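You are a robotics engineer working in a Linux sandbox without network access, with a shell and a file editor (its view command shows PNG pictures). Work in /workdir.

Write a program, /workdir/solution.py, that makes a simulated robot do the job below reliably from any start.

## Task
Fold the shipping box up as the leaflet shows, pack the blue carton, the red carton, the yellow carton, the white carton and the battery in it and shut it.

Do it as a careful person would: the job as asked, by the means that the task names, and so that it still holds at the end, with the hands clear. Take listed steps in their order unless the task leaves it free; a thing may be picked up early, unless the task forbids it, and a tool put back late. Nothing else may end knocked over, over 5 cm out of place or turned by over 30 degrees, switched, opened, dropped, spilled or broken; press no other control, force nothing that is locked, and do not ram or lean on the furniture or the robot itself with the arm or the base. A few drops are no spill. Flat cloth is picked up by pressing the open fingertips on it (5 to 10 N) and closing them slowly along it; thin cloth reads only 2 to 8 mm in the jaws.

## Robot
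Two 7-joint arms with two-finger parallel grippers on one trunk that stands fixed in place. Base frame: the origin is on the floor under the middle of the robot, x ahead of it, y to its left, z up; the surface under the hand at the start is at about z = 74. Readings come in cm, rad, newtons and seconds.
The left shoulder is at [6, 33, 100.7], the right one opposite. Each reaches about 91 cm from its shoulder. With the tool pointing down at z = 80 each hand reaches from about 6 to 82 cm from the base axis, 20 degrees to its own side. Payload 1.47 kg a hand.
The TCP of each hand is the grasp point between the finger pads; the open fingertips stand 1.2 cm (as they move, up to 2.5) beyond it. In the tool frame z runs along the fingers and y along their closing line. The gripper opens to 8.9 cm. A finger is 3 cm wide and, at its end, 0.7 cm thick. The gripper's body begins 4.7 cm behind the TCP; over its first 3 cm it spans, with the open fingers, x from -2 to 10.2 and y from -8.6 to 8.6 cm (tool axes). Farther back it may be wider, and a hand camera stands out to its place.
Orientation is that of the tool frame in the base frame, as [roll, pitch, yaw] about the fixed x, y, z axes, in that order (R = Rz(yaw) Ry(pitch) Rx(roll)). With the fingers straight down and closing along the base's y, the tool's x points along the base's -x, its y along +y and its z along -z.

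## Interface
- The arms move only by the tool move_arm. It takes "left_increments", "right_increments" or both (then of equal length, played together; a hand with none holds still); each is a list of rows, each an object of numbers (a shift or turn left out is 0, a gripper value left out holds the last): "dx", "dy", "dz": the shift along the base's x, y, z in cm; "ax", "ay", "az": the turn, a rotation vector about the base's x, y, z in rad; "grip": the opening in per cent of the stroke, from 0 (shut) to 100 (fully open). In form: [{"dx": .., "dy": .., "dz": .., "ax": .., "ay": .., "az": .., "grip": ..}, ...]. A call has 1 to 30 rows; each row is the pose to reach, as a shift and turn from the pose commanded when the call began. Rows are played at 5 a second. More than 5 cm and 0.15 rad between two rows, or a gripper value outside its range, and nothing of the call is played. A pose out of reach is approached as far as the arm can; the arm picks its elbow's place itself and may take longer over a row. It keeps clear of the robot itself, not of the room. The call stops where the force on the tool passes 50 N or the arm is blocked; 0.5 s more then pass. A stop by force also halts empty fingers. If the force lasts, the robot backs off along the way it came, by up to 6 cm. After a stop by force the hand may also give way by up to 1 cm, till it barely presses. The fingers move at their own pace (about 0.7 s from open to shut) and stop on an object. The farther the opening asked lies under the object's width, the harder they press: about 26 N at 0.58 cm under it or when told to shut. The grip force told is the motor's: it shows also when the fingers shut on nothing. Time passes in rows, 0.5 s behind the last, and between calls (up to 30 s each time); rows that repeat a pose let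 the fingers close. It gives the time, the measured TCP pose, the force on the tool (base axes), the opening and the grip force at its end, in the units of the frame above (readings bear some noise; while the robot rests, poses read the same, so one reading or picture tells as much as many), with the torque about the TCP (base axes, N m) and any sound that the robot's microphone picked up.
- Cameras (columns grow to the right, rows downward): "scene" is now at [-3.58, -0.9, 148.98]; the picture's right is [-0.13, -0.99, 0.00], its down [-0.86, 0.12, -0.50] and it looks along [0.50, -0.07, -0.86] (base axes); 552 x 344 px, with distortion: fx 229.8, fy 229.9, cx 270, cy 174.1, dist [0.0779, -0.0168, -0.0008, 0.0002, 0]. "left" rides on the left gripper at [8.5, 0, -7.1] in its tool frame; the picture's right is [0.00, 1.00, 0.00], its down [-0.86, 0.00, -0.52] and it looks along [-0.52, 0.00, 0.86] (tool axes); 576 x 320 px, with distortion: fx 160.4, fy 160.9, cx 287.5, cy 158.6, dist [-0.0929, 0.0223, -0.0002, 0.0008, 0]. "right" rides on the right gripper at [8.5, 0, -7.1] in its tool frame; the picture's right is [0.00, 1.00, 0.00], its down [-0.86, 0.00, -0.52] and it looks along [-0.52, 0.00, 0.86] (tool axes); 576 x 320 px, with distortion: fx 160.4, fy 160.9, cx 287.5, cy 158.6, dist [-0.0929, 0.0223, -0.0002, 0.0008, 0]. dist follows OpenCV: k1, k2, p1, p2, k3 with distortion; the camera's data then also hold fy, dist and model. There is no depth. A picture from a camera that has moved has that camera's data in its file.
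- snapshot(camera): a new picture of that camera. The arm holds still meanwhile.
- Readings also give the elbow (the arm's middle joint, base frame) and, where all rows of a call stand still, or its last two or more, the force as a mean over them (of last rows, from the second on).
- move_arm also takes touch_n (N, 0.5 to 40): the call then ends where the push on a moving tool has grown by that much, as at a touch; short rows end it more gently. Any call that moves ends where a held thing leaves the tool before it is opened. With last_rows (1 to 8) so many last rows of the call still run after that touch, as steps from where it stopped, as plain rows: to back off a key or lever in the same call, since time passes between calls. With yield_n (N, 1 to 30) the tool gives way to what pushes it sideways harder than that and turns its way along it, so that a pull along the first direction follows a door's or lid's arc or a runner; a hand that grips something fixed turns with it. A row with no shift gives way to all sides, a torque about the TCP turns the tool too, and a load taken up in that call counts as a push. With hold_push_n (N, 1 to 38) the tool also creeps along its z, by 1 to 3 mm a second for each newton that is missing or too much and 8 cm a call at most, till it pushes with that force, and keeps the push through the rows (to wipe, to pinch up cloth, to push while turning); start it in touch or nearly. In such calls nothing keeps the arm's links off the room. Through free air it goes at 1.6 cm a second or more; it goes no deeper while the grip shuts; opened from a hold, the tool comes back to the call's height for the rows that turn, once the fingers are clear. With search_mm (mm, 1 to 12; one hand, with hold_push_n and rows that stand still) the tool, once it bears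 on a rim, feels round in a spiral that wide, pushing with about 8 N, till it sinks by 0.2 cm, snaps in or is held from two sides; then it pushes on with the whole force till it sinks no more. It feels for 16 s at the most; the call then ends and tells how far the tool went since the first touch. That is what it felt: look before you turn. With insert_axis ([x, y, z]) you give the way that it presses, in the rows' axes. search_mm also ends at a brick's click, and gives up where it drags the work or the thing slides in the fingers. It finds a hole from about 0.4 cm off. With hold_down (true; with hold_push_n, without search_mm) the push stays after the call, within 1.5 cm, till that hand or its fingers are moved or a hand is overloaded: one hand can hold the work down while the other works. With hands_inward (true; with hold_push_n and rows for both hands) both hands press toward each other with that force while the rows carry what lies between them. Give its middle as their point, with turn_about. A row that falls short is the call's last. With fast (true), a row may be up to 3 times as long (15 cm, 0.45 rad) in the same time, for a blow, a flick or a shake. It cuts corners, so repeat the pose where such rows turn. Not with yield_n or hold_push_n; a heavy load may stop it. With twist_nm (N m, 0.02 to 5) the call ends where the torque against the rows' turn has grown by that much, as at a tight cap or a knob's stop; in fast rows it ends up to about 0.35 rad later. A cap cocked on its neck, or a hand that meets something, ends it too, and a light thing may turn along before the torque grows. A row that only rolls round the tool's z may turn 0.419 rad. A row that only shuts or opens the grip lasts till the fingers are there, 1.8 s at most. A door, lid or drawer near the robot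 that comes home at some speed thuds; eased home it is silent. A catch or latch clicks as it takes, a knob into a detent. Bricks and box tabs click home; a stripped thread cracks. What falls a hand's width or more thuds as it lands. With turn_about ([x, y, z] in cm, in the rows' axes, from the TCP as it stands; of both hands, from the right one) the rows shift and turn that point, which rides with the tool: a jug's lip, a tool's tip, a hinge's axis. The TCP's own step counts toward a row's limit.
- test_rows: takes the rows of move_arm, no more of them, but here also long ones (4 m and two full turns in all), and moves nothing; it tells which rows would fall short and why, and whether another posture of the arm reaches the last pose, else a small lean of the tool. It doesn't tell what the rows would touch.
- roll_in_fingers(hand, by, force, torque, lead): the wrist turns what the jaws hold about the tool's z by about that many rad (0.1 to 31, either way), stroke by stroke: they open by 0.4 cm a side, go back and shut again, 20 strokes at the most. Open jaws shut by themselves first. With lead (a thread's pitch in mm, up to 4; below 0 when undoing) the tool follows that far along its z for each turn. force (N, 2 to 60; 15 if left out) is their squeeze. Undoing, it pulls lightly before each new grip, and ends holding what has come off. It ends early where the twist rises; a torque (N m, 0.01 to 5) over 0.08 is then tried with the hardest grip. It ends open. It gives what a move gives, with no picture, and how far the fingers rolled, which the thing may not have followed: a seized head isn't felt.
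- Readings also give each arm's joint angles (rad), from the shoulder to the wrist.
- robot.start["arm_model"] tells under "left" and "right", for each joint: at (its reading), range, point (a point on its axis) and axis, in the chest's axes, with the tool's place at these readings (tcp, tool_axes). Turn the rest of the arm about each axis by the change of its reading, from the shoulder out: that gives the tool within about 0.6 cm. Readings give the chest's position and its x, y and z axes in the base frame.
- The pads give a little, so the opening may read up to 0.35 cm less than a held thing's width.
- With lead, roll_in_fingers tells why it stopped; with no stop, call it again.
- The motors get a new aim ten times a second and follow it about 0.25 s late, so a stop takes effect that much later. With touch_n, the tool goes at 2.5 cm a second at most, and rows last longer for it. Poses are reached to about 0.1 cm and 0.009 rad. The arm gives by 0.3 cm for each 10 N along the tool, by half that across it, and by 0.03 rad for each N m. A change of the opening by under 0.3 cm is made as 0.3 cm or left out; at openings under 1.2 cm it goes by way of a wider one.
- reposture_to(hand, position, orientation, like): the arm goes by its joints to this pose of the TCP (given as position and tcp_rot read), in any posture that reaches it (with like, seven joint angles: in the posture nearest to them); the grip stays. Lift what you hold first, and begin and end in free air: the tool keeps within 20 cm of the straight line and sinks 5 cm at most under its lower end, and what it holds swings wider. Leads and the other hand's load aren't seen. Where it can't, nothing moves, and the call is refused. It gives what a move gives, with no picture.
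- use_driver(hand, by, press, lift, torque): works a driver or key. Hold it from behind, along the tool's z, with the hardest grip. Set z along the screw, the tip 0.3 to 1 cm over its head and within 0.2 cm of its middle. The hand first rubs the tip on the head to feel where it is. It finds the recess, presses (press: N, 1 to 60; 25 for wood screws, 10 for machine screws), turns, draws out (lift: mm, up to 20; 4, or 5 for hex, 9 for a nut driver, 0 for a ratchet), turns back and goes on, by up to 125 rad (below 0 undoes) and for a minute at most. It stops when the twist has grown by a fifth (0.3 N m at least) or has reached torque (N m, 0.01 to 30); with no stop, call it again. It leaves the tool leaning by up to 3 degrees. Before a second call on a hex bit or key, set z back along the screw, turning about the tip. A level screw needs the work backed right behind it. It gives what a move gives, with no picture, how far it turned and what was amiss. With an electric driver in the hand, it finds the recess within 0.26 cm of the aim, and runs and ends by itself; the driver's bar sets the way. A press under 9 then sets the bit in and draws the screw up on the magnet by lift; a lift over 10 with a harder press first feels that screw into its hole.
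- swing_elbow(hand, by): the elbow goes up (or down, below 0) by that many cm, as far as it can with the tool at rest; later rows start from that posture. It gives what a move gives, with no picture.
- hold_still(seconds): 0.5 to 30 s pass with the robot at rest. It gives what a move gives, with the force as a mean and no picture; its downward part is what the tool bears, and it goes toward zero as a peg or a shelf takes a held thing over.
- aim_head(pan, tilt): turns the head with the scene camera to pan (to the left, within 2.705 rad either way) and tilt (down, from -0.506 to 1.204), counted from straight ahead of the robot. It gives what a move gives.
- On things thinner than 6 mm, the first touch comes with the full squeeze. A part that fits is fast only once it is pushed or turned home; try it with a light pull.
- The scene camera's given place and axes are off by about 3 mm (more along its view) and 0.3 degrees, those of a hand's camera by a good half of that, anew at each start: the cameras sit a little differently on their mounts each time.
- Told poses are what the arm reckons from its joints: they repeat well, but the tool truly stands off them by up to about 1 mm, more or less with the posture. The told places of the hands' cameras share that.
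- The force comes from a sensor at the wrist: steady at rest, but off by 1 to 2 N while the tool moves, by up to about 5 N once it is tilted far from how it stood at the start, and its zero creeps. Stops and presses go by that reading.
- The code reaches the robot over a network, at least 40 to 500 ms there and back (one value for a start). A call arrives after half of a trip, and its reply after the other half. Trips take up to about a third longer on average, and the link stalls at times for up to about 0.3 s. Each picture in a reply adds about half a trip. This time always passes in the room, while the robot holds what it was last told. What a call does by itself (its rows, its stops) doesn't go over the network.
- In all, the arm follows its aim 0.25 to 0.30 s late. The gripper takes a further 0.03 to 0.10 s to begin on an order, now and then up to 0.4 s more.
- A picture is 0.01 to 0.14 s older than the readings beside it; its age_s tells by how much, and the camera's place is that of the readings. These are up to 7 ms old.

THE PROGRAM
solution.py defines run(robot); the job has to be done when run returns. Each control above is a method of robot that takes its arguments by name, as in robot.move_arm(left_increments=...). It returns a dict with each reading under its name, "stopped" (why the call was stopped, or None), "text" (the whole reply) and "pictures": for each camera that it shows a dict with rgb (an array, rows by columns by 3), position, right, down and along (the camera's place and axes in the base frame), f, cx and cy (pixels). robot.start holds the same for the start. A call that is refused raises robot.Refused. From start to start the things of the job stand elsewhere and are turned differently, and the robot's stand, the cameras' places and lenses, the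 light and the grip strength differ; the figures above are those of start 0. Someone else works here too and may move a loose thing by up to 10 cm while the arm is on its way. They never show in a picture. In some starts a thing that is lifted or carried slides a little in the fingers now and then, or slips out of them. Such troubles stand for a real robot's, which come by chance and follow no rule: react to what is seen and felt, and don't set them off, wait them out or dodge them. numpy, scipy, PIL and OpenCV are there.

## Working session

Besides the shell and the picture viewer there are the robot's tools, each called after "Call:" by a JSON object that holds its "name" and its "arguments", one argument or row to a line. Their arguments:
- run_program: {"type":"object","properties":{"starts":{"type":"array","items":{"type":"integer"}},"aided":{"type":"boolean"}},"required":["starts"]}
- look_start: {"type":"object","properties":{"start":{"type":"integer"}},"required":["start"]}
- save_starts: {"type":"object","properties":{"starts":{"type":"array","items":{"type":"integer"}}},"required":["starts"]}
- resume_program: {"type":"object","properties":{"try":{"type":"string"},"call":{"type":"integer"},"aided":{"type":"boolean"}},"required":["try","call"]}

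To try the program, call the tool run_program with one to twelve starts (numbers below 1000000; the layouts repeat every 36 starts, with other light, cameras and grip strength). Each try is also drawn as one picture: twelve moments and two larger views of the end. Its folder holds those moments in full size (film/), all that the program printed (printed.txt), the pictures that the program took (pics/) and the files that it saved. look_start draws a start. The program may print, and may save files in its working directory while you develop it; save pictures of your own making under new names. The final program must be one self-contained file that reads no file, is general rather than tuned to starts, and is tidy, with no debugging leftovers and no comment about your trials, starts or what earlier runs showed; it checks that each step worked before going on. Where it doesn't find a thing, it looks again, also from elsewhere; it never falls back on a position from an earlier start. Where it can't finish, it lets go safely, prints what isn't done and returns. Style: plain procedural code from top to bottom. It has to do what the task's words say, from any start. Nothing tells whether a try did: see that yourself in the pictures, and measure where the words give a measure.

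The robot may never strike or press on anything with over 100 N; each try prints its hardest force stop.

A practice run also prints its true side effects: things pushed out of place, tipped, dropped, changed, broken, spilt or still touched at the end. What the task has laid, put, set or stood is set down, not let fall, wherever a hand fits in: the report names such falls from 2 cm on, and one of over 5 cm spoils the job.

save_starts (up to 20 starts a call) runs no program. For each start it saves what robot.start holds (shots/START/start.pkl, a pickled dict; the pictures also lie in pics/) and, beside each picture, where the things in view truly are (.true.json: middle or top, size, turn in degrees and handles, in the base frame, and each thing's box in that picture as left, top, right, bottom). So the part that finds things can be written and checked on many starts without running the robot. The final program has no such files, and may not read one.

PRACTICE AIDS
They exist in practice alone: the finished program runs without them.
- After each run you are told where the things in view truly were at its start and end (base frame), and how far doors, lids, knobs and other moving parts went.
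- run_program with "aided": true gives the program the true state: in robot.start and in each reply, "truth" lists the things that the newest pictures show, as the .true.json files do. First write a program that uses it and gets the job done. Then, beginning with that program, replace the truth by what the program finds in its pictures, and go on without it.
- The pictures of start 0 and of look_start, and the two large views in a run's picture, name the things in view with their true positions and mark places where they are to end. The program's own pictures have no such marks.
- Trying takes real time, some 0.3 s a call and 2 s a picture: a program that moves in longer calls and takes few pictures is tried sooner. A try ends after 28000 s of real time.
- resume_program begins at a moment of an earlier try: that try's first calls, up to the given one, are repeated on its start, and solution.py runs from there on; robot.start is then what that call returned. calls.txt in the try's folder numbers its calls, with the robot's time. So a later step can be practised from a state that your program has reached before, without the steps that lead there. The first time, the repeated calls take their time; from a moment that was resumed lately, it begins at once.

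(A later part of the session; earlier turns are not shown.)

View /workdir/view/a.png

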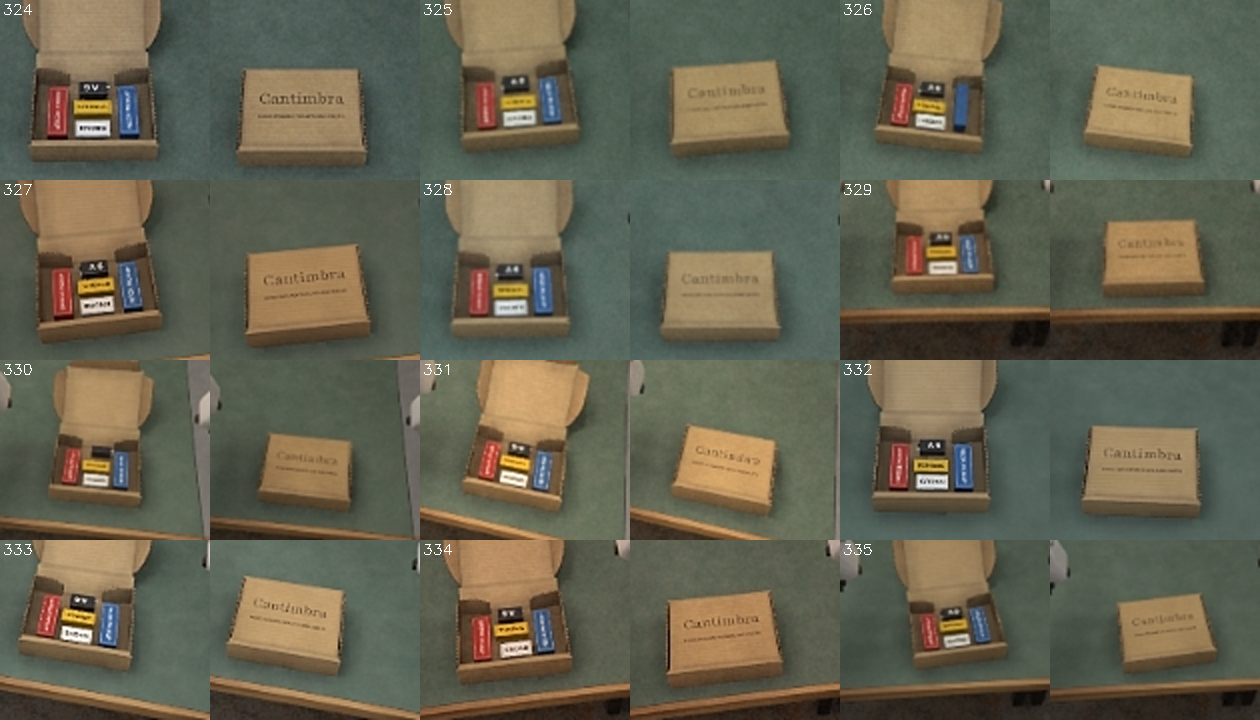

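Call:
{"name": "run_program", "arguments": {
  "starts": [372,373,374,375,376,377,378,379,380,381,382,383]
}}

```text
start 372: the program ran to its end; ended at 667 s after 341 calls; force stops 0; side effects: none; picture: runs/090_start372/film.png
truly, at the start (base frame, cm): shipping box middle [45.3, 8.2, 74.1], turned -93.0 degrees; carton middle [53.7, -19.4, 75.0], turned -103.0 degrees; shipping box inside top [45.5, 8.2, 74.3], turned -93.0 degrees; carton middle [42.8, 26.0, 75.0], turned 29.0 degrees; carton middle [72.3, -12.6, 74.9], turned 59.0 degrees; carton middle [68.6, 29.8, 75.0], turned 33.0 degrees; battery middle [41.5, 35.4, 74.8], turned -45.0 degrees; shipping box right side middle [44.7, -3.3, 74.1], turned to 0.0 degrees (shut 90.0, open 0.0); shipping box right back ear middle [54.2, -3.8, 74.2], turned to 0.0 degrees (shut 90.0, open 0.0); shipping box right front ear middle [35.0, -2.8, 74.1], turned to 0.0 degrees (shut 90.0, open 0.0); shipping box left front ear middle [36.2, 20.3, 74.1], turned to 0.0 degrees (shut 90.0, open 0.0); polish bottle middle [44.2, 42.0, 78.4], turned -90.0 degrees; shipping box left side middle [46.0, 19.8, 74.1], turned to 0.0 degrees (shut 90.0, open 0.0); shipping box right lid wing middle [63.6, -3.3, 74.1], turned to 0.0 degrees (shut 90.0, open 0.0); shipping box back wall middle [54.9, 7.7, 74.2], turned to -0.0 degrees (shut 90.0, open 0.0); shipping box front wall middle [35.8, 8.8, 74.1], turned to 0.0 degrees (shut 90.0, open 0.0)
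truly, at the end (base frame, cm): shipping box inside top [42.0, 2.8, 74.3], turned -91.0 degrees; shipping box right lid wing middle [42.0, -6.0, 77.0], turned to 87.8 degrees (shut 90.0, open 0.0); shipping box left lid wing middle [42.2, 11.5, 77.0], turned to 87.8 degrees (shut 90.0, open 0.0); shipping box right side middle [41.8, -6.4, 76.6], turned to 90.1 degrees (shut 90.0, open 0.0); shipping box left side middle [42.0, 11.9, 76.6], turned to 89.9 degrees (shut 90.0, open 0.0); polish bottle middle [44.2, 42.0, 78.4], turned -90.0 degrees; shipping box lid middle [42.4, 2.8, 78.8], turned to 91.2 degrees (shut 90.0, open 0.0); shipping box wall top middle [35.0, 2.8, 79.0], turned to 78.8 degrees (shut 90.0, open 0.0); shipping box back wall middle [49.0, 2.7, 76.6], turned to 90.2 degrees (shut 90.0, open 0.0); shipping box inner wall middle [35.4, 2.8, 76.7], turned to 100.2 degrees (shut 90.0, open 0.0); shipping box front wall middle [34.7, 2.8, 76.6], turned to 89.5 degrees (shut 90.0, open 0.0); pick tin middle [37.2, 45.5, 75.4], turned -90.0 degrees; oil bottle middle [44.2, 48.5, 77.8], turned -90.0 degrees; duster middle [59.8, 46.1, 76.0], its own corners [[53.4, 53.3, 76.8], [58.5, 45.3, 74.1], [56.9, 40.9, 75.9], [65.0, 54.0, 74.1]], 26% lying open; fret eraser middle [37.2, 53.5, 75.5], turned 0.0 degrees; lube bottle middle [44.2, 54.5, 77.0], turned -90.0 degrees
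truly, parts that move: shipping box right side turns from 90 (shut) to 0 (open) degrees: 0 at the start, 0 to 141.1 on the way, 90.1 at the end; shipping box right back ear turns from 90 (shut) to 0 (open) degrees: 0 at the start, -13.7 to 165.8 on the way, 95 at the end; shipping box right front ear turns from 90 (shut) to 0 (open) degrees: 0 at the start, -13.7 to 166.5 on the way, 89.6 at the end; shipping box left front ear turns from 90 (shut) to 0 (open) degrees: 0 at the start, -12.9 to 166.8 on the way, 89.6 at the end; shipping box left side turns from 90 (shut) to 0 (open) degrees: 0 at the start, 0 to 140.7 on the way, 89.9 at the end; shipping box right lid wing turns from 90 (shut) to 0 (open) degrees: 0 at the start, 0 to 103.1 on the way, 87.8 at the end; shipping box back wall turns from 90 (shut) to 0 (open) degrees: -0 at the start, -1.8 to 90.7 on the way, 90.2 at the end; shipping box front wall turns from 90 (shut) to 0 (open) degrees: 0 at the start, 0 to 91.2 on the way, 89.5 at the end
Done: the box is folded, packed and shut.

start 373: the program ran to its end; ended at 655 s after 339 calls; force stops 0; side effects: none; picture: runs/090_start373/film.png
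truly, at the start (base frame, cm): shipping box middle [54.5, -14.2, 74.1], turned -75.0 degrees; carton middle [61.3, -40.9, 75.0], turned -42.0 degrees; shipping box inside top [54.7, -14.1, 74.3], turned -75.0 degrees; carton middle [77.7, 9.6, 75.0], turned -151.0 degrees; carton middle [67.1, -30.2, 74.9], turned -7.0 degrees; carton middle [50.5, 21.8, 75.0], turned -37.0 degrees; battery middle [65.1, 15.4, 74.8], turned 43.0 degrees; lube bottle middle [44.2, 39.5, 77.0], turned -90.0 degrees; shipping box wall top middle [42.6, -17.4, 74.1], turned to -0.0 degrees (shut 90.0, open 0.0); shipping box inner wall middle [40.0, -18.1, 74.1], turned to 0.0 degrees (shut 90.0, open 0.0); shipping box front wall middle [45.2, -16.7, 74.1], turned to -0.0 degrees (shut 90.0, open 0.0); shipping box right front ear middle [48.1, -27.9, 74.1], turned to -0.0 degrees (shut 90.0, open 0.0); fret eraser middle [37.2, 38.5, 75.5], turned 0.0 degrees; shipping box left front ear middle [42.1, -5.5, 74.1], turned to -0.0 degrees (shut 90.0, open 0.0); oil bottle middle [44.2, 33.5, 77.8], turned -90.0 degrees; shipping box right side middle [57.5, -25.3, 74.1], turned to 0.0 degrees (shut 90.0, open 0.0)
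truly, at the end (base frame, cm): shipping box inside top [43.5, -6.4, 74.3], turned -90.0 degrees; polish bottle middle [44.2, 27.0, 78.4], turned -90.0 degrees; shipping box left lid wing middle [43.6, 2.4, 76.9], turned to 87.9 degrees (shut 90.0, open 0.0); shipping box left side middle [43.4, 2.7, 76.6], turned to 90.2 degrees (shut 90.0, open 0.0); shipping box right lid wing middle [43.4, -15.2, 76.9], turned to 87.8 degrees (shut 90.0, open 0.0); shipping box right side middle [43.2, -15.6, 76.6], turned to 89.8 degrees (shut 90.0, open 0.0); pick tin middle [37.2, 30.5, 75.4], turned -90.0 degrees; oil bottle middle [44.2, 33.5, 77.8], turned -90.0 degrees; shipping box lid middle [43.8, -6.4, 78.7], turned to 91.1 degrees (shut 90.0, open 0.0); shipping box wall top middle [36.5, -6.4, 79.0], turned to 76.9 degrees (shut 90.0, open 0.0); shipping box inner wall middle [36.8, -6.4, 76.7], turned to 102.0 degrees (shut 90.0, open 0.0); shipping box back wall middle [50.4, -6.5, 76.6], turned to 90.7 degrees (shut 90.0, open 0.0); shipping box front wall middle [36.1, -6.4, 76.6], turned to 89.6 degrees (shut 90.0, open 0.0); duster middle [59.8, 31.1, 76.0], its own corners [[53.4, 38.3, 76.8], [58.5, 30.3, 74.1], [56.8, 25.9, 75.9], [65.0, 39.0, 74.1]], 26% lying open; lube bottle middle [44.2, 39.5, 77.0], turned -90.0 degrees; fret eraser middle [37.2, 38.5, 75.5], turned 0.0 degrees
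truly, parts that move: shipping box wall top turns from 90 (shut) to 0 (open) degrees: -0 at the start, -0 to 85.5 on the way, 76.9 at the end; shipping box inner wall turns from 90 (shut) to 0 (open) degrees: 0 at the start, 0 to 128 on the way, 102 at the end; shipping box front wall turns from 90 (shut) to 0 (open) degrees: -0 at the start, -0 to 91.2 on the way, 89.6 at the end; shipping box right front ear turns from 90 (shut) to 0 (open) degrees: -0 at the start, -9.1 to 166.5 on the way, 89.6 at the end; shipping box left front ear turns from 90 (shut) to 0 (open) degrees: -0 at the start, -12.1 to 166.5 on the way, 89.6 at the end; shipping box right side turns from 90 (shut) to 0 (open) degrees: 0 at the start, 0 to 138.9 on the way, 89.8 at the end; shipping box left back ear turns from 90 (shut) to 0 (open) degrees: 0 at the start, -12.1 to 165.5 on the way, 95.3 at the end; shipping box left side turns from 90 (shut) to 0 (open) degrees: 0 at the start, 0 to 140.3 on the way, 90.2 at the end
Done: the box is folded, packed and shut.

start 374: the program ran to its end; ended at 665 s after 359 calls; force stops 0; side effects: none; picture: runs/090_start374/film.png
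truly, at the start (base frame, cm): shipping box middle [51.9, -2.6, 74.1], turned -108.0 degrees; carton middle [50.1, -25.0, 75.0], turned 50.0 degrees; shipping box inside top [52.0, -2.7, 74.3], turned -108.0 degrees; carton middle [47.4, 19.9, 75.0], turned 7.0 degrees; carton middle [36.3, -24.5, 74.9], turned -53.0 degrees; carton middle [42.1, 27.8, 75.0], turned 113.0 degrees; battery middle [65.6, 14.6, 74.8], turned -152.0 degrees; shipping box right side middle [48.3, -13.6, 74.1], turned to 0.0 degrees (shut 90.0, open 0.0); shipping box right front ear middle [39.1, -10.6, 74.1], turned to -0.0 degrees (shut 90.0, open 0.0); polish bottle middle [44.2, 37.0, 78.4], turned -90.0 degrees; shipping box left front ear middle [46.1, 11.4, 74.1], turned to -0.0 degrees (shut 90.0, open 0.0); shipping box right back ear middle [57.4, -16.5, 74.1], turned to 0.0 degrees (shut 90.0, open 0.0); shipping box front wall middle [42.7, 0.3, 74.1], turned to -0.0 degrees (shut 90.0, open 0.0); shipping box wall top middle [40.1, 1.1, 74.1], turned to -0.0 degrees (shut 90.0, open 0.0); shipping box inner wall middle [37.6, 2.0, 74.1], turned to 0.0 degrees (shut 90.0, open 0.0); pick tin middle [37.2, 40.5, 75.4], turned -90.0 degrees
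truly, at the end (base frame, cm): shipping box inside top [42.3, -0.2, 74.3], turned -91.0 degrees; shipping box right lid wing middle [42.3, -9.0, 76.9], turned to 87.8 degrees (shut 90.0, open 0.0); shipping box left lid wing middle [42.5, 8.5, 76.9], turned to 87.8 degrees (shut 90.0, open 0.0); shipping box right side middle [42.0, -9.4, 76.6], turned to 89.8 degrees (shut 90.0, open 0.0); shipping box left side middle [42.3, 8.9, 76.6], turned to 89.7 degrees (shut 90.0, open 0.0); polish bottle middle [44.2, 37.0, 78.4], turned -90.0 degrees; shipping box lid middle [42.6, -0.2, 78.7], turned to 91.1 degrees (shut 90.0, open 0.0); shipping box wall top middle [35.3, -0.2, 79.0], turned to 74.9 degrees (shut 90.0, open 0.0); pick tin middle [37.2, 40.5, 75.4], turned -90.0 degrees; shipping box back wall middle [49.3, -0.3, 76.6], turned to 90.6 degrees (shut 90.0, open 0.0); shipping box inner wall middle [35.7, -0.2, 76.8], turned to 103.9 degrees (shut 90.0, open 0.0); oil bottle middle [44.2, 43.5, 77.8], turned -90.0 degrees; shipping box front wall middle [35.0, -0.1, 76.6], turned to 89.6 degrees (shut 90.0, open 0.0); duster middle [59.8, 41.1, 76.0], its own corners [[53.4, 48.3, 76.8], [58.5, 40.3, 74.1], [56.8, 35.9, 75.9], [65.0, 49.0, 74.1]], 26% lying open; lube bottle middle [44.2, 49.5, 77.0], turned -90.0 degrees; fret eraser middle [37.2, 48.5, 75.5], turned 0.0 degrees
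truly, parts that move: shipping box right side turns from 90 (shut) to 0 (open) degrees: 0 at the start, 0 to 141 on the way, 89.8 at the end; shipping box right front ear turns from 90 (shut) to 0 (open) degrees: -0 at the start, -13.4 to 166.5 on the way, 89.6 at the end; shipping box left front ear turns from 90 (shut) to 0 (open) degrees: -0 at the start, -9.5 to 166.3 on the way, 89.6 at the end; shipping box right back ear turns from 90 (shut) to 0 (open) degrees: 0 at the start, -13.4 to 167.7 on the way, 94.5 at the end; shipping box front wall turns from 90 (shut) to 0 (open) degrees: -0 at the start, -0 to 91.2 on the way, 89.6 at the end; shipping box wall top turns from 90 (shut) to 0 (open) degrees: -0 at the start, -0 to 84 on the way, 74.9 at the end; shipping box inner wall turns from 90 (shut) to 0 (open) degrees: 0 at the start, 0 to 127.3 on the way, 103.9 at the end; shipping box left side turns from 90 (shut) to 0 (open) degrees: 0 at the start, 0 to 139.1 on the way, 89.7 at the end
packing the items: stopped in row 9 (left hand): the held thing left the tool; the commanded pose is now the measured one
Done: the box is folded, packed and shut.

start 375: the program ran to its end; ended at 689 s after 348 calls; force stops 0; side effects: none; picture: runs/090_start375/film.png
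truly, at the start (base frame, cm): shipping box middle [53.5, 8.7, 74.1], turned -69.0 degrees; carton middle [47.6, -13.6, 75.0], turned -73.0 degrees; shipping box inside top [53.7, 8.7, 74.3], turned -69.0 degrees; carton middle [76.1, 36.8, 75.0], turned 44.0 degrees; carton middle [64.4, -12.4, 74.9], turned 7.0 degrees; carton middle [62.8, 33.5, 75.0], turned -139.0 degrees; battery middle [51.5, 39.0, 74.8], turned -52.0 degrees; shipping box right front ear middle [48.7, -5.6, 74.1], turned to -0.0 degrees (shut 90.0, open 0.0); shipping box inner wall middle [39.5, 3.2, 74.1], turned to 0.0 degrees (shut 90.0, open 0.0); shipping box wall top middle [42.0, 4.2, 74.1], turned to -0.0 degrees (shut 90.0, open 0.0); shipping box right side middle [57.7, -2.1, 74.1], turned to 0.0 degrees (shut 90.0, open 0.0); shipping box front wall middle [44.6, 5.2, 74.1], turned to -0.0 degrees (shut 90.0, open 0.0); shipping box left front ear middle [40.2, 15.9, 74.1], turned to -0.0 degrees (shut 90.0, open 0.0); shipping box left side middle [49.3, 19.4, 74.1], turned to 0.0 degrees (shut 90.0, open 0.0); shipping box right back ear middle [66.6, 1.4, 74.1], turned to 0.0 degrees (shut 90.0, open 0.0); polish bottle middle [49.2, 47.0, 78.4], turned -90.0 degrees
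truly, at the end (base frame, cm): shipping box inside top [46.3, 0.5, 74.3], turned -90.0 degrees; shipping box left lid wing middle [46.4, 9.3, 76.9], turned to 87.9 degrees (shut 90.0, open 0.0); shipping box right lid wing middle [46.4, -8.3, 76.9], turned to 87.8 degrees (shut 90.0, open 0.0); shipping box left side middle [46.1, 9.6, 76.6], turned to 90.3 degrees (shut 90.0, open 0.0); shipping box right side middle [46.2, -8.7, 76.6], turned to 89.6 degrees (shut 90.0, open 0.0); shipping box lid middle [46.6, 0.5, 78.7], turned to 91.4 degrees (shut 90.0, open 0.0); shipping box wall top middle [39.3, 0.5, 79.0], turned to 77.0 degrees (shut 90.0, open 0.0); shipping box inner wall middle [39.7, 0.5, 76.7], turned to 101.9 degrees (shut 90.0, open 0.0); shipping box back wall middle [53.3, 0.5, 76.6], turned to 90.5 degrees (shut 90.0, open 0.0); shipping box front wall middle [39.0, 0.5, 76.6], turned to 89.6 degrees (shut 90.0, open 0.0); polish bottle middle [49.2, 47.0, 78.4], turned -90.0 degrees; pick tin middle [42.2, 50.5, 75.4], turned -90.0 degrees; oil bottle middle [49.2, 53.5, 77.8], turned -90.0 degrees; duster middle [64.8, 51.1, 76.0], its own corners [[58.3, 58.3, 76.8], [63.5, 50.3, 74.1], [61.8, 46.0, 75.9], [70.0, 59.0, 74.1]], 26% lying open; fret eraser middle [42.2, 58.5, 75.5], turned 0.0 degrees; lube bottle middle [49.2, 59.5, 77.0], turned -90.0 degrees
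truly, parts that move: shipping box right front ear turns from 90 (shut) to 0 (open) degrees: -0 at the start, -9.6 to 166.5 on the way, 89.6 at the end; shipping box inner wall turns from 90 (shut) to 0 (open) degrees: 0 at the start, 0 to 126.5 on the way, 101.9 at the end; shipping box wall top turns from 90 (shut) to 0 (open) degrees: -0 at the start, -0 to 86.6 on the way, 77 at the end; shipping box right side turns from 90 (shut) to 0 (open) degrees: 0 at the start, 0 to 139.1 on the way, 89.6 at the end; shipping box front wall turns from 90 (shut) to 0 (open) degrees: -0 at the start, -0 to 91.2 on the way, 89.6 at the end; shipping box left front ear turns from 90 (shut) to 0 (open) degrees: -0 at the start, -12.9 to 166.6 on the way, 89.6 at the end; shipping box left side turns from 90 (shut) to 0 (open) degrees: 0 at the start, 0 to 140.7 on the way, 90.3 at the end; shipping box right back ear turns from 90 (shut) to 0 (open) degrees: 0 at the start, -9.6 to 169 on the way, 98.1 at the end
Done: the box is folded, packed and shut.

start 376: the program ran to its end; ended at 694 s after 370 calls; force stops 0; side effects: none; picture: runs/090_start376/film.png
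truly, at the start (base frame, cm): shipping box middle [61.1, -19.6, 74.1], turned -98.0 degrees; carton middle [47.2, -36.5, 75.0], turned -163.0 degrees; shipping box inside top [61.3, -19.6, 74.3], turned -98.0 degrees; carton middle [58.4, 5.7, 75.0], turned -1.0 degrees; carton middle [64.0, -38.1, 74.9], turned -13.0 degrees; carton middle [62.8, 16.4, 75.0], turned -34.0 degrees; battery middle [72.4, 9.0, 74.8], turned -35.0 degrees; polish bottle middle [49.2, 27.0, 78.4], turned -90.0 degrees; shipping box right front ear middle [49.8, -29.7, 74.1], turned to -0.0 degrees (shut 90.0, open 0.0); shipping box inner wall middle [46.2, -17.5, 74.1], turned to 0.0 degrees (shut 90.0, open 0.0); shipping box wall top middle [48.9, -17.9, 74.1], turned to -0.0 degrees (shut 90.0, open 0.0); shipping box front wall middle [51.6, -18.3, 74.1], turned to -0.0 degrees (shut 90.0, open 0.0); shipping box right side middle [59.5, -31.1, 74.1], turned to 0.0 degrees (shut 90.0, open 0.0); pick tin middle [42.2, 30.5, 75.4], turned -90.0 degrees; oil bottle middle [49.2, 33.5, 77.8], turned -90.0 degrees; shipping box left front ear middle [53.1, -6.8, 74.1], turned to -0.0 degrees (shut 90.0, open 0.0)
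truly, at the end (base frame, cm): shipping box inside top [46.2, -8.0, 74.3], turned -90.0 degrees; shipping box right lid wing middle [46.3, -16.8, 76.9], turned to 87.8 degrees (shut 90.0, open 0.0); shipping box left lid wing middle [46.3, 0.7, 76.9], turned to 87.8 degrees (shut 90.0, open 0.0); shipping box right side middle [46.1, -17.2, 76.6], turned to 90.0 degrees (shut 90.0, open 0.0); shipping box left side middle [46.0, 1.1, 76.6], turned to 90.1 degrees (shut 90.0, open 0.0); polish bottle middle [49.2, 27.0, 78.4], turned -90.0 degrees; pick tin middle [42.2, 30.5, 75.4], turned -90.0 degrees; shipping box lid middle [46.5, -8.0, 78.7], turned to 91.2 degrees (shut 90.0, open 0.0); oil bottle middle [49.2, 33.5, 77.8], turned -90.0 degrees; shipping box wall top middle [39.2, -8.1, 79.0], turned to 75.3 degrees (shut 90.0, open 0.0); shipping box inner wall middle [39.6, -8.1, 76.8], turned to 103.6 degrees (shut 90.0, open 0.0); shipping box back wall middle [53.2, -8.0, 76.6], turned to 90.7 degrees (shut 90.0, open 0.0); shipping box front wall middle [38.9, -8.1, 76.6], turned to 89.6 degrees (shut 90.0, open 0.0); duster middle [64.8, 31.1, 76.0], its own corners [[58.4, 38.3, 76.8], [63.5, 30.3, 74.1], [61.8, 26.0, 75.9], [70.0, 39.0, 74.1]], 26% lying open; fret eraser middle [42.2, 38.5, 75.5], turned 0.0 degrees; lube bottle middle [49.2, 39.5, 77.0], turned -90.0 degrees
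truly, parts that move: shipping box right front ear turns from 90 (shut) to 0 (open) degrees: -0 at the start, -11.4 to 166.4 on the way, 89.6 at the end; shipping box inner wall turns from 90 (shut) to 0 (open) degrees: 0 at the start, 0 to 127.2 on the way, 103.6 at the end; shipping box wall top turns from 90 (shut) to 0 (open) degrees: -0 at the start, -0 to 86.4 on the way, 75.3 at the end; shipping box front wall turns from 90 (shut) to 0 (open) degrees: -0 at the start, -0 to 91.2 on the way, 89.6 at the end; shipping box right side turns from 90 (shut) to 0 (open) degrees: 0 at the start, 0 to 140 on the way, 90 at the end; shipping box left front ear turns from 90 (shut) to 0 (open) degrees: -0 at the start, -9.7 to 166.8 on the way, 89.6 at the end; shipping box left side turns from 90 (shut) to 0 (open) degrees: 0 at the start, 0 to 139.2 on the way, 90.1 at the end; shipping box left back ear turns from 90 (shut) to 0 (open) degrees: 0 at the start, -9.7 to 165.7 on the way, 94.8 at the end
packing the items: the red carton has moved
Done: the box is folded, packed and shut.

start 377: the program ran to its end; ended at 677 s after 342 calls; force stops 0; side effects: none; picture: runs/090_start377/film.png
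truly, at the start (base frame, cm): shipping box middle [51.4, 5.6, 74.1], turned -102.0 degrees; carton middle [51.7, -19.2, 75.0], turned -41.0 degrees; shipping box inside top [51.6, 5.5, 74.3], turned -102.0 degrees; carton middle [53.3, 24.5, 75.0], turned -7.0 degrees; carton middle [63.2, -23.2, 74.9], turned -82.0 degrees; carton middle [50.0, 31.6, 75.0], turned -21.0 degrees; battery middle [66.9, 23.4, 74.8], turned -144.0 degrees; shipping box right side middle [48.9, -5.7, 74.1], turned to 0.0 degrees (shut 90.0, open 0.0); shipping box right front ear middle [39.4, -3.6, 74.1], turned to -0.0 degrees (shut 90.0, open 0.0); polish bottle middle [44.2, 37.0, 78.4], turned -90.0 degrees; shipping box right back ear middle [58.2, -7.7, 74.1], turned to 0.0 degrees (shut 90.0, open 0.0); shipping box left front ear middle [44.4, 19.0, 74.1], turned to -0.0 degrees (shut 90.0, open 0.0); pick tin middle [37.2, 40.5, 75.4], turned -90.0 degrees; oil bottle middle [44.2, 43.5, 77.8], turned -90.0 degrees; shipping box front wall middle [42.0, 7.6, 74.1], turned to -0.0 degrees (shut 90.0, open 0.0); shipping box wall top middle [39.4, 8.2, 74.1], turned to -0.0 degrees (shut 90.0, open 0.0)
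truly, at the end (base frame, cm): shipping box inside top [42.5, -0.1, 74.3], turned -91.0 degrees; shipping box right lid wing middle [42.5, -8.9, 77.0], turned to 87.8 degrees (shut 90.0, open 0.0); shipping box right side middle [42.3, -9.3, 76.6], turned to 90.2 degrees (shut 90.0, open 0.0); shipping box left lid wing middle [42.6, 8.7, 77.0], turned to 87.8 degrees (shut 90.0, open 0.0); shipping box left side middle [42.4, 9.0, 76.6], turned to 90.0 degrees (shut 90.0, open 0.0); polish bottle middle [44.2, 37.0, 78.4], turned -90.0 degrees; shipping box lid middle [42.8, -0.1, 78.8], turned to 90.9 degrees (shut 90.0, open 0.0); shipping box wall top middle [35.5, 0.0, 79.0], turned to 76.4 degrees (shut 90.0, open 0.0); pick tin middle [37.2, 40.5, 75.4], turned -90.0 degrees; shipping box back wall middle [49.5, -0.2, 76.6], turned to 90.6 degrees (shut 90.0, open 0.0); shipping box inner wall middle [35.9, -0.1, 76.7], turned to 102.5 degrees (shut 90.0, open 0.0); oil bottle middle [44.2, 43.5, 77.8], turned -90.0 degrees; shipping box front wall middle [35.2, 0.0, 76.6], turned to 89.6 degrees (shut 90.0, open 0.0); duster middle [59.8, 41.1, 76.0], its own corners [[53.4, 48.3, 76.8], [58.5, 40.3, 74.1], [56.9, 35.9, 75.9], [65.0, 49.0, 74.1]], 26% lying open; lube bottle middle [44.2, 49.5, 77.0], turned -90.0 degrees; fret eraser middle [37.2, 48.5, 75.5], turned 0.0 degrees
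truly, parts that move: shipping box right side turns from 90 (shut) to 0 (open) degrees: 0 at the start, 0 to 140.8 on the way, 90.2 at the end; shipping box right front ear turns from 90 (shut) to 0 (open) degrees: -0 at the start, -13 to 166.2 on the way, 89.6 at the end; shipping box right back ear turns from 90 (shut) to 0 (open) degrees: 0 at the start, -13 to 165.7 on the way, 95.1 at the end; shipping box left front ear turns from 90 (shut) to 0 (open) degrees: -0 at the start, -10.3 to 166.2 on the way, 89.6 at the end; shipping box front wall turns from 90 (shut) to 0 (open) degrees: -0 at the start, -0 to 91.1 on the way, 89.6 at the end; shipping box wall top turns from 90 (shut) to 0 (open) degrees: -0 at the start, -0 to 85.8 on the way, 76.4 at the end; shipping box left side turns from 90 (shut) to 0 (open) degrees: 0 at the start, 0 to 139.5 on the way, 90 at the end; shipping box left back ear turns from 90 (shut) to 0 (open) degrees: 0 at the start, -10.3 to 166.6 on the way, 95.2 at the end
Done: the box is folded, packed and shut.

start 378: the program ran to its end; ended at 705 s after 334 calls; force stops 0; side effects: none; picture: runs/090_start378/film.png
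truly, at the start (base frame, cm): shipping box middle [56.8, -3.6, 74.1], turned -118.0 degrees; carton middle [56.9, -37.4, 75.0], turned -72.0 degrees; shipping box inside top [56.9, -3.7, 74.3], turned -118.0 degrees; carton middle [47.9, 17.9, 75.0], turned -71.0 degrees; carton middle [49.2, -26.6, 74.9], turned 176.0 degrees; carton middle [67.2, 14.4, 75.0], turned 68.0 degrees; battery middle [73.4, 20.6, 74.8], turned 114.0 degrees; shipping box right front ear middle [42.7, -9.2, 74.1], turned to -0.0 degrees (shut 90.0, open 0.0); shipping box right side middle [51.3, -13.8, 74.1], turned to 0.0 degrees (shut 90.0, open 0.0); shipping box inner wall middle [43.5, 3.5, 74.1], turned to -0.0 degrees (shut 90.0, open 0.0); shipping box left front ear middle [53.6, 11.2, 74.1], turned to -0.0 degrees (shut 90.0, open 0.0); shipping box wall top middle [45.9, 2.2, 74.1], turned to -0.0 degrees (shut 90.0, open 0.0); shipping box front wall middle [48.3, 0.9, 74.1], turned to -0.0 degrees (shut 90.0, open 0.0); shipping box right back ear middle [59.7, -18.3, 74.1], turned to 0.0 degrees (shut 90.0, open 0.0); polish bottle middle [54.2, 32.0, 78.4], turned -90.0 degrees; shipping box left side middle [62.2, 6.6, 74.1], turned to 0.0 degrees (shut 90.0, open 0.0)
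truly, at the end (base frame, cm): shipping box inside top [50.4, -7.0, 74.3], turned -90.0 degrees; shipping box left lid wing middle [50.4, 1.8, 76.9], turned to 87.9 degrees (shut 90.0, open 0.0); shipping box left side middle [50.2, 2.2, 76.6], turned to 90.5 degrees (shut 90.0, open 0.0); shipping box right lid wing middle [50.4, -15.7, 76.9], turned to 87.9 degrees (shut 90.0, open 0.0); shipping box right side middle [50.2, -16.1, 76.6], turned to 90.7 degrees (shut 90.0, open 0.0); polish bottle middle [54.2, 32.0, 78.4], turned -90.0 degrees; shipping box lid middle [50.6, -7.0, 78.7], turned to 91.3 degrees (shut 90.0, open 0.0); shipping box wall top middle [43.3, -7.0, 79.0], turned to 79.3 degrees (shut 90.0, open 0.0); shipping box inner wall middle [43.7, -7.0, 76.7], turned to 99.7 degrees (shut 90.0, open 0.0); shipping box back wall middle [57.3, -7.0, 76.6], turned to 90.7 degrees (shut 90.0, open 0.0); shipping box front wall middle [43.0, -7.0, 76.6], turned to 89.5 degrees (shut 90.0, open 0.0); pick tin middle [47.2, 35.5, 75.4], turned -90.0 degrees; oil bottle middle [54.2, 38.5, 77.8], turned -90.0 degrees; duster middle [69.8, 36.1, 76.0], its own corners [[63.4, 43.3, 76.8], [68.5, 35.3, 74.1], [66.8, 31.0, 75.9], [75.0, 44.0, 74.1]], 26% lying open; fret eraser middle [47.2, 43.5, 75.5], turned 0.0 degrees; lube bottle middle [54.2, 44.5, 77.0], turned -90.0 degrees
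truly, parts that move: shipping box right front ear turns from 90 (shut) to 0 (open) degrees: -0 at the start, -14 to 167.8 on the way, 89.6 at the end; shipping box right side turns from 90 (shut) to 0 (open) degrees: 0 at the start, 0 to 141.2 on the way, 90.7 at the end; shipping box inner wall turns from 90 (shut) to 0 (open) degrees: -0 at the start, -0 to 124.1 on the way, 99.7 at the end; shipping box left front ear turns from 90 (shut) to 0 (open) degrees: -0 at the start, -8 to 166.6 on the way, 89.6 at the end; shipping box wall top turns from 90 (shut) to 0 (open) degrees: -0 at the start, -0 to 87 on the way, 79.3 at the end; shipping box front wall turns from 90 (shut) to 0 (open) degrees: -0 at the start, -0 to 91.3 on the way, 89.5 at the end; shipping box right back ear turns from 90 (shut) to 0 (open) degrees: 0 at the start, -13.9 to 165.4 on the way, 95.2 at the end; shipping box left side turns from 90 (shut) to 0 (open) degrees: 0 at the start, 0 to 138.4 on the way, 90.5 at the end
Done: the box is folded, packed and shut.

start 379: the program ran to its end; ended at 759 s after 346 calls; force stops 0; side effects: none; picture: runs/090_start379/film.png
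truly, at the start (base frame, cm): shipping box middle [57.0, 8.0, 74.1], turned -99.0 degrees; carton middle [50.6, -12.4, 75.0], turned 2.0 degrees; shipping box inside top [57.1, 8.0, 74.3], turned -99.0 degrees; carton middle [41.6, 36.3, 75.0], turned -180.0 degrees; carton middle [65.5, -11.1, 74.9], turned 41.0 degrees; carton middle [77.0, 34.0, 75.0], turned -13.0 degrees; battery middle [69.5, 27.4, 74.8], turned -178.0 degrees; polish bottle middle [49.2, 47.0, 78.4], turned -90.0 degrees; shipping box right front ear middle [45.5, -1.8, 74.1], turned to -0.0 degrees (shut 90.0, open 0.0); pick tin middle [42.2, 50.5, 75.4], turned -90.0 degrees; shipping box left front ear middle [49.2, 21.0, 74.1], turned to -0.0 degrees (shut 90.0, open 0.0); oil bottle middle [49.2, 53.5, 77.8], turned -90.0 degrees; shipping box inner wall middle [42.2, 10.5, 74.1], turned to 0.0 degrees (shut 90.0, open 0.0); shipping box wall top middle [44.8, 10.0, 74.1], turned to -0.0 degrees (shut 90.0, open 0.0); shipping box right side middle [55.1, -3.4, 74.1], turned to 0.0 degrees (shut 90.0, open 0.0); shipping box front wall middle [47.5, 9.6, 74.1], turned to -0.0 degrees (shut 90.0, open 0.0)
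truly, at the end (base frame, cm): shipping box inside top [47.2, 0.5, 74.3], turned -91.0 degrees; shipping box right lid wing middle [47.1, -8.2, 77.0], turned to 87.8 degrees (shut 90.0, open 0.0); shipping box right side middle [46.9, -8.6, 76.6], turned to 90.0 degrees (shut 90.0, open 0.0); shipping box left lid wing middle [47.3, 9.3, 77.0], turned to 87.8 degrees (shut 90.0, open 0.0); shipping box left side middle [47.1, 9.7, 76.6], turned to 89.8 degrees (shut 90.0, open 0.0); shipping box lid middle [47.5, 0.5, 78.8], turned to 90.6 degrees (shut 90.0, open 0.0); shipping box wall top middle [40.2, 0.6, 79.0], turned to 76.1 degrees (shut 90.0, open 0.0); shipping box back wall middle [54.2, 0.5, 76.6], turned to 90.6 degrees (shut 90.0, open 0.0); shipping box lid flap middle [40.9, 0.6, 76.7], turned to 89.7 degrees (shut 90.0, open 0.0); shipping box inner wall middle [40.6, 0.6, 76.7], turned to 102.8 degrees (shut 90.0, open 0.0); shipping box front wall middle [39.9, 0.6, 76.6], turned to 89.6 degrees (shut 90.0, open 0.0); polish bottle middle [49.2, 47.0, 78.4], turned -90.0 degrees; pick tin middle [42.2, 50.5, 75.4], turned -90.0 degrees; oil bottle middle [49.2, 53.5, 77.8], turned -90.0 degrees; duster middle [64.8, 51.1, 76.0], its own corners [[58.4, 58.3, 76.8], [63.5, 50.3, 74.1], [61.9, 45.9, 75.9], [70.0, 59.0, 74.1]], 26% lying open; fret eraser middle [42.2, 58.5, 75.5], turned 0.0 degrees
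truly, parts that move: shipping box right front ear turns from 90 (shut) to 0 (open) degrees: -0 at the start, -13.1 to 166.3 on the way, 89.6 at the end; shipping box left front ear turns from 90 (shut) to 0 (open) degrees: -0 at the start, -8.5 to 166.3 on the way, 89.6 at the end; shipping box inner wall turns from 90 (shut) to 0 (open) degrees: 0 at the start, 0 to 127.6 on the way, 102.8 at the end; shipping box wall top turns from 90 (shut) to 0 (open) degrees: -0 at the start, -0 to 86 on the way, 76.1 at the end; shipping box right side turns from 90 (shut) to 0 (open) degrees: 0 at the start, 0 to 140.8 on the way, 90 at the end; shipping box front wall turns from 90 (shut) to 0 (open) degrees: -0 at the start, -0 to 91.2 on the way, 89.6 at the end; shipping box left side turns from 90 (shut) to 0 (open) degrees: 0 at the start, 0 to 138.6 on the way, 89.8 at the end; shipping box left back ear turns from 90 (shut) to 0 (open) degrees: 0 at the start, -8.5 to 166 on the way, 95.5 at the end
Done: the box is folded, packed and shut.

start 380: the program ran to its end; ended at 620 s after 339 calls; force stops 0; side effects: none; picture: runs/090_start380/film.png
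truly, at the start (base frame, cm): shipping box middle [44.7, -11.8, 74.1], turned -100.0 degrees; carton middle [36.8, -34.3, 75.0], turned 115.0 degrees; shipping box inside top [44.9, -11.8, 74.3], turned -100.0 degrees; carton middle [41.0, 12.4, 75.0], turned -43.0 degrees; carton middle [48.3, -34.7, 74.9], turned 68.0 degrees; carton middle [60.7, 17.4, 75.0], turned -102.0 degrees; battery middle [63.8, 1.6, 74.8], turned -13.0 degrees; shipping box right side middle [42.6, -23.1, 74.1], turned to 0.0 degrees (shut 90.0, open 0.0); shipping box right front ear middle [33.1, -21.4, 74.1], turned to -0.0 degrees (shut 90.0, open 0.0); shipping box right back ear middle [52.0, -24.8, 74.1], turned to 0.0 degrees (shut 90.0, open 0.0); shipping box front wall middle [35.3, -10.0, 74.1], turned to -0.0 degrees (shut 90.0, open 0.0); shipping box wall top middle [32.6, -9.5, 74.1], turned to -0.0 degrees (shut 90.0, open 0.0); shipping box back wall middle [54.1, -13.5, 74.1], turned to -0.0 degrees (shut 90.0, open 0.0); shipping box inner wall middle [30.0, -9.1, 74.1], turned to 0.0 degrees (shut 90.0, open 0.0); shipping box left front ear middle [37.2, 1.4, 74.1], turned to -0.0 degrees (shut 90.0, open 0.0); polish bottle middle [39.2, 27.0, 78.4], turned -90.0 degrees
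truly, at the end (base frame, cm): shipping box inside top [42.8, -3.7, 74.3], turned -92.0 degrees; polish bottle middle [39.2, 27.0, 78.4], turned -90.0 degrees; shipping box right lid wing middle [42.6, -12.5, 77.0], turned to 87.8 degrees (shut 90.0, open 0.0); shipping box left lid wing middle [43.1, 5.1, 77.0], turned to 87.8 degrees (shut 90.0, open 0.0); shipping box right side middle [42.4, -12.8, 76.6], turned to 89.9 degrees (shut 90.0, open 0.0); shipping box left side middle [42.9, 5.5, 76.6], turned to 90.0 degrees (shut 90.0, open 0.0); oil bottle middle [39.2, 33.5, 77.8], turned -90.0 degrees; pick tin middle [32.2, 30.5, 75.4], turned -90.0 degrees; duster middle [54.8, 31.1, 76.0], its own corners [[48.4, 38.3, 76.8], [53.5, 30.3, 74.1], [51.8, 25.9, 75.9], [60.0, 39.0, 74.1]], 26% lying open; shipping box lid middle [43.1, -3.7, 78.8], turned to 91.2 degrees (shut 90.0, open 0.0); shipping box wall top middle [35.8, -3.5, 79.0], turned to 75.7 degrees (shut 90.0, open 0.0); shipping box inner wall middle [36.1, -3.5, 76.8], turned to 103.2 degrees (shut 90.0, open 0.0); shipping box back wall middle [49.8, -3.9, 76.6], turned to 90.1 degrees (shut 90.0, open 0.0); shipping box front wall middle [35.4, -3.5, 76.6], turned to 89.6 degrees (shut 90.0, open 0.0); lube bottle middle [39.2, 39.5, 77.0], turned -90.0 degrees; fret eraser middle [32.2, 38.5, 75.5], turned 0.0 degrees
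truly, parts that move: shipping box right side turns from 90 (shut) to 0 (open) degrees: 0 at the start, 0 to 140.8 on the way, 89.9 at the end; shipping box right front ear turns from 90 (shut) to 0 (open) degrees: -0 at the start, -13.1 to 165.9 on the way, 89.6 at the end; shipping box right back ear turns from 90 (shut) to 0 (open) degrees: 0 at the start, -13 to 168 on the way, 94.7 at the end; shipping box front wall turns from 90 (shut) to 0 (open) degrees: -0 at the start, -0 to 91.2 on the way, 89.6 at the end; shipping box wall top turns from 90 (shut) to 0 (open) degrees: -0 at the start, -0 to 85.6 on the way, 75.7 at the end; shipping box back wall turns from 90 (shut) to 0 (open) degrees: -0 at the start, -1.7 to 90.7 on the way, 90.1 at the end; shipping box inner wall turns from 90 (shut) to 0 (open) degrees: 0 at the start, 0 to 126.8 on the way, 103.2 at the end; shipping box left front ear turns from 90 (shut) to 0 (open) degrees: -0 at the start, -11.6 to 166.6 on the way, 89.6 at the end
Done: the box is folded, packed and shut.

start 381: the program ran to its end; ended at 671 s after 351 calls; force stops 0; side effects: none; picture: runs/090_start381/film.png
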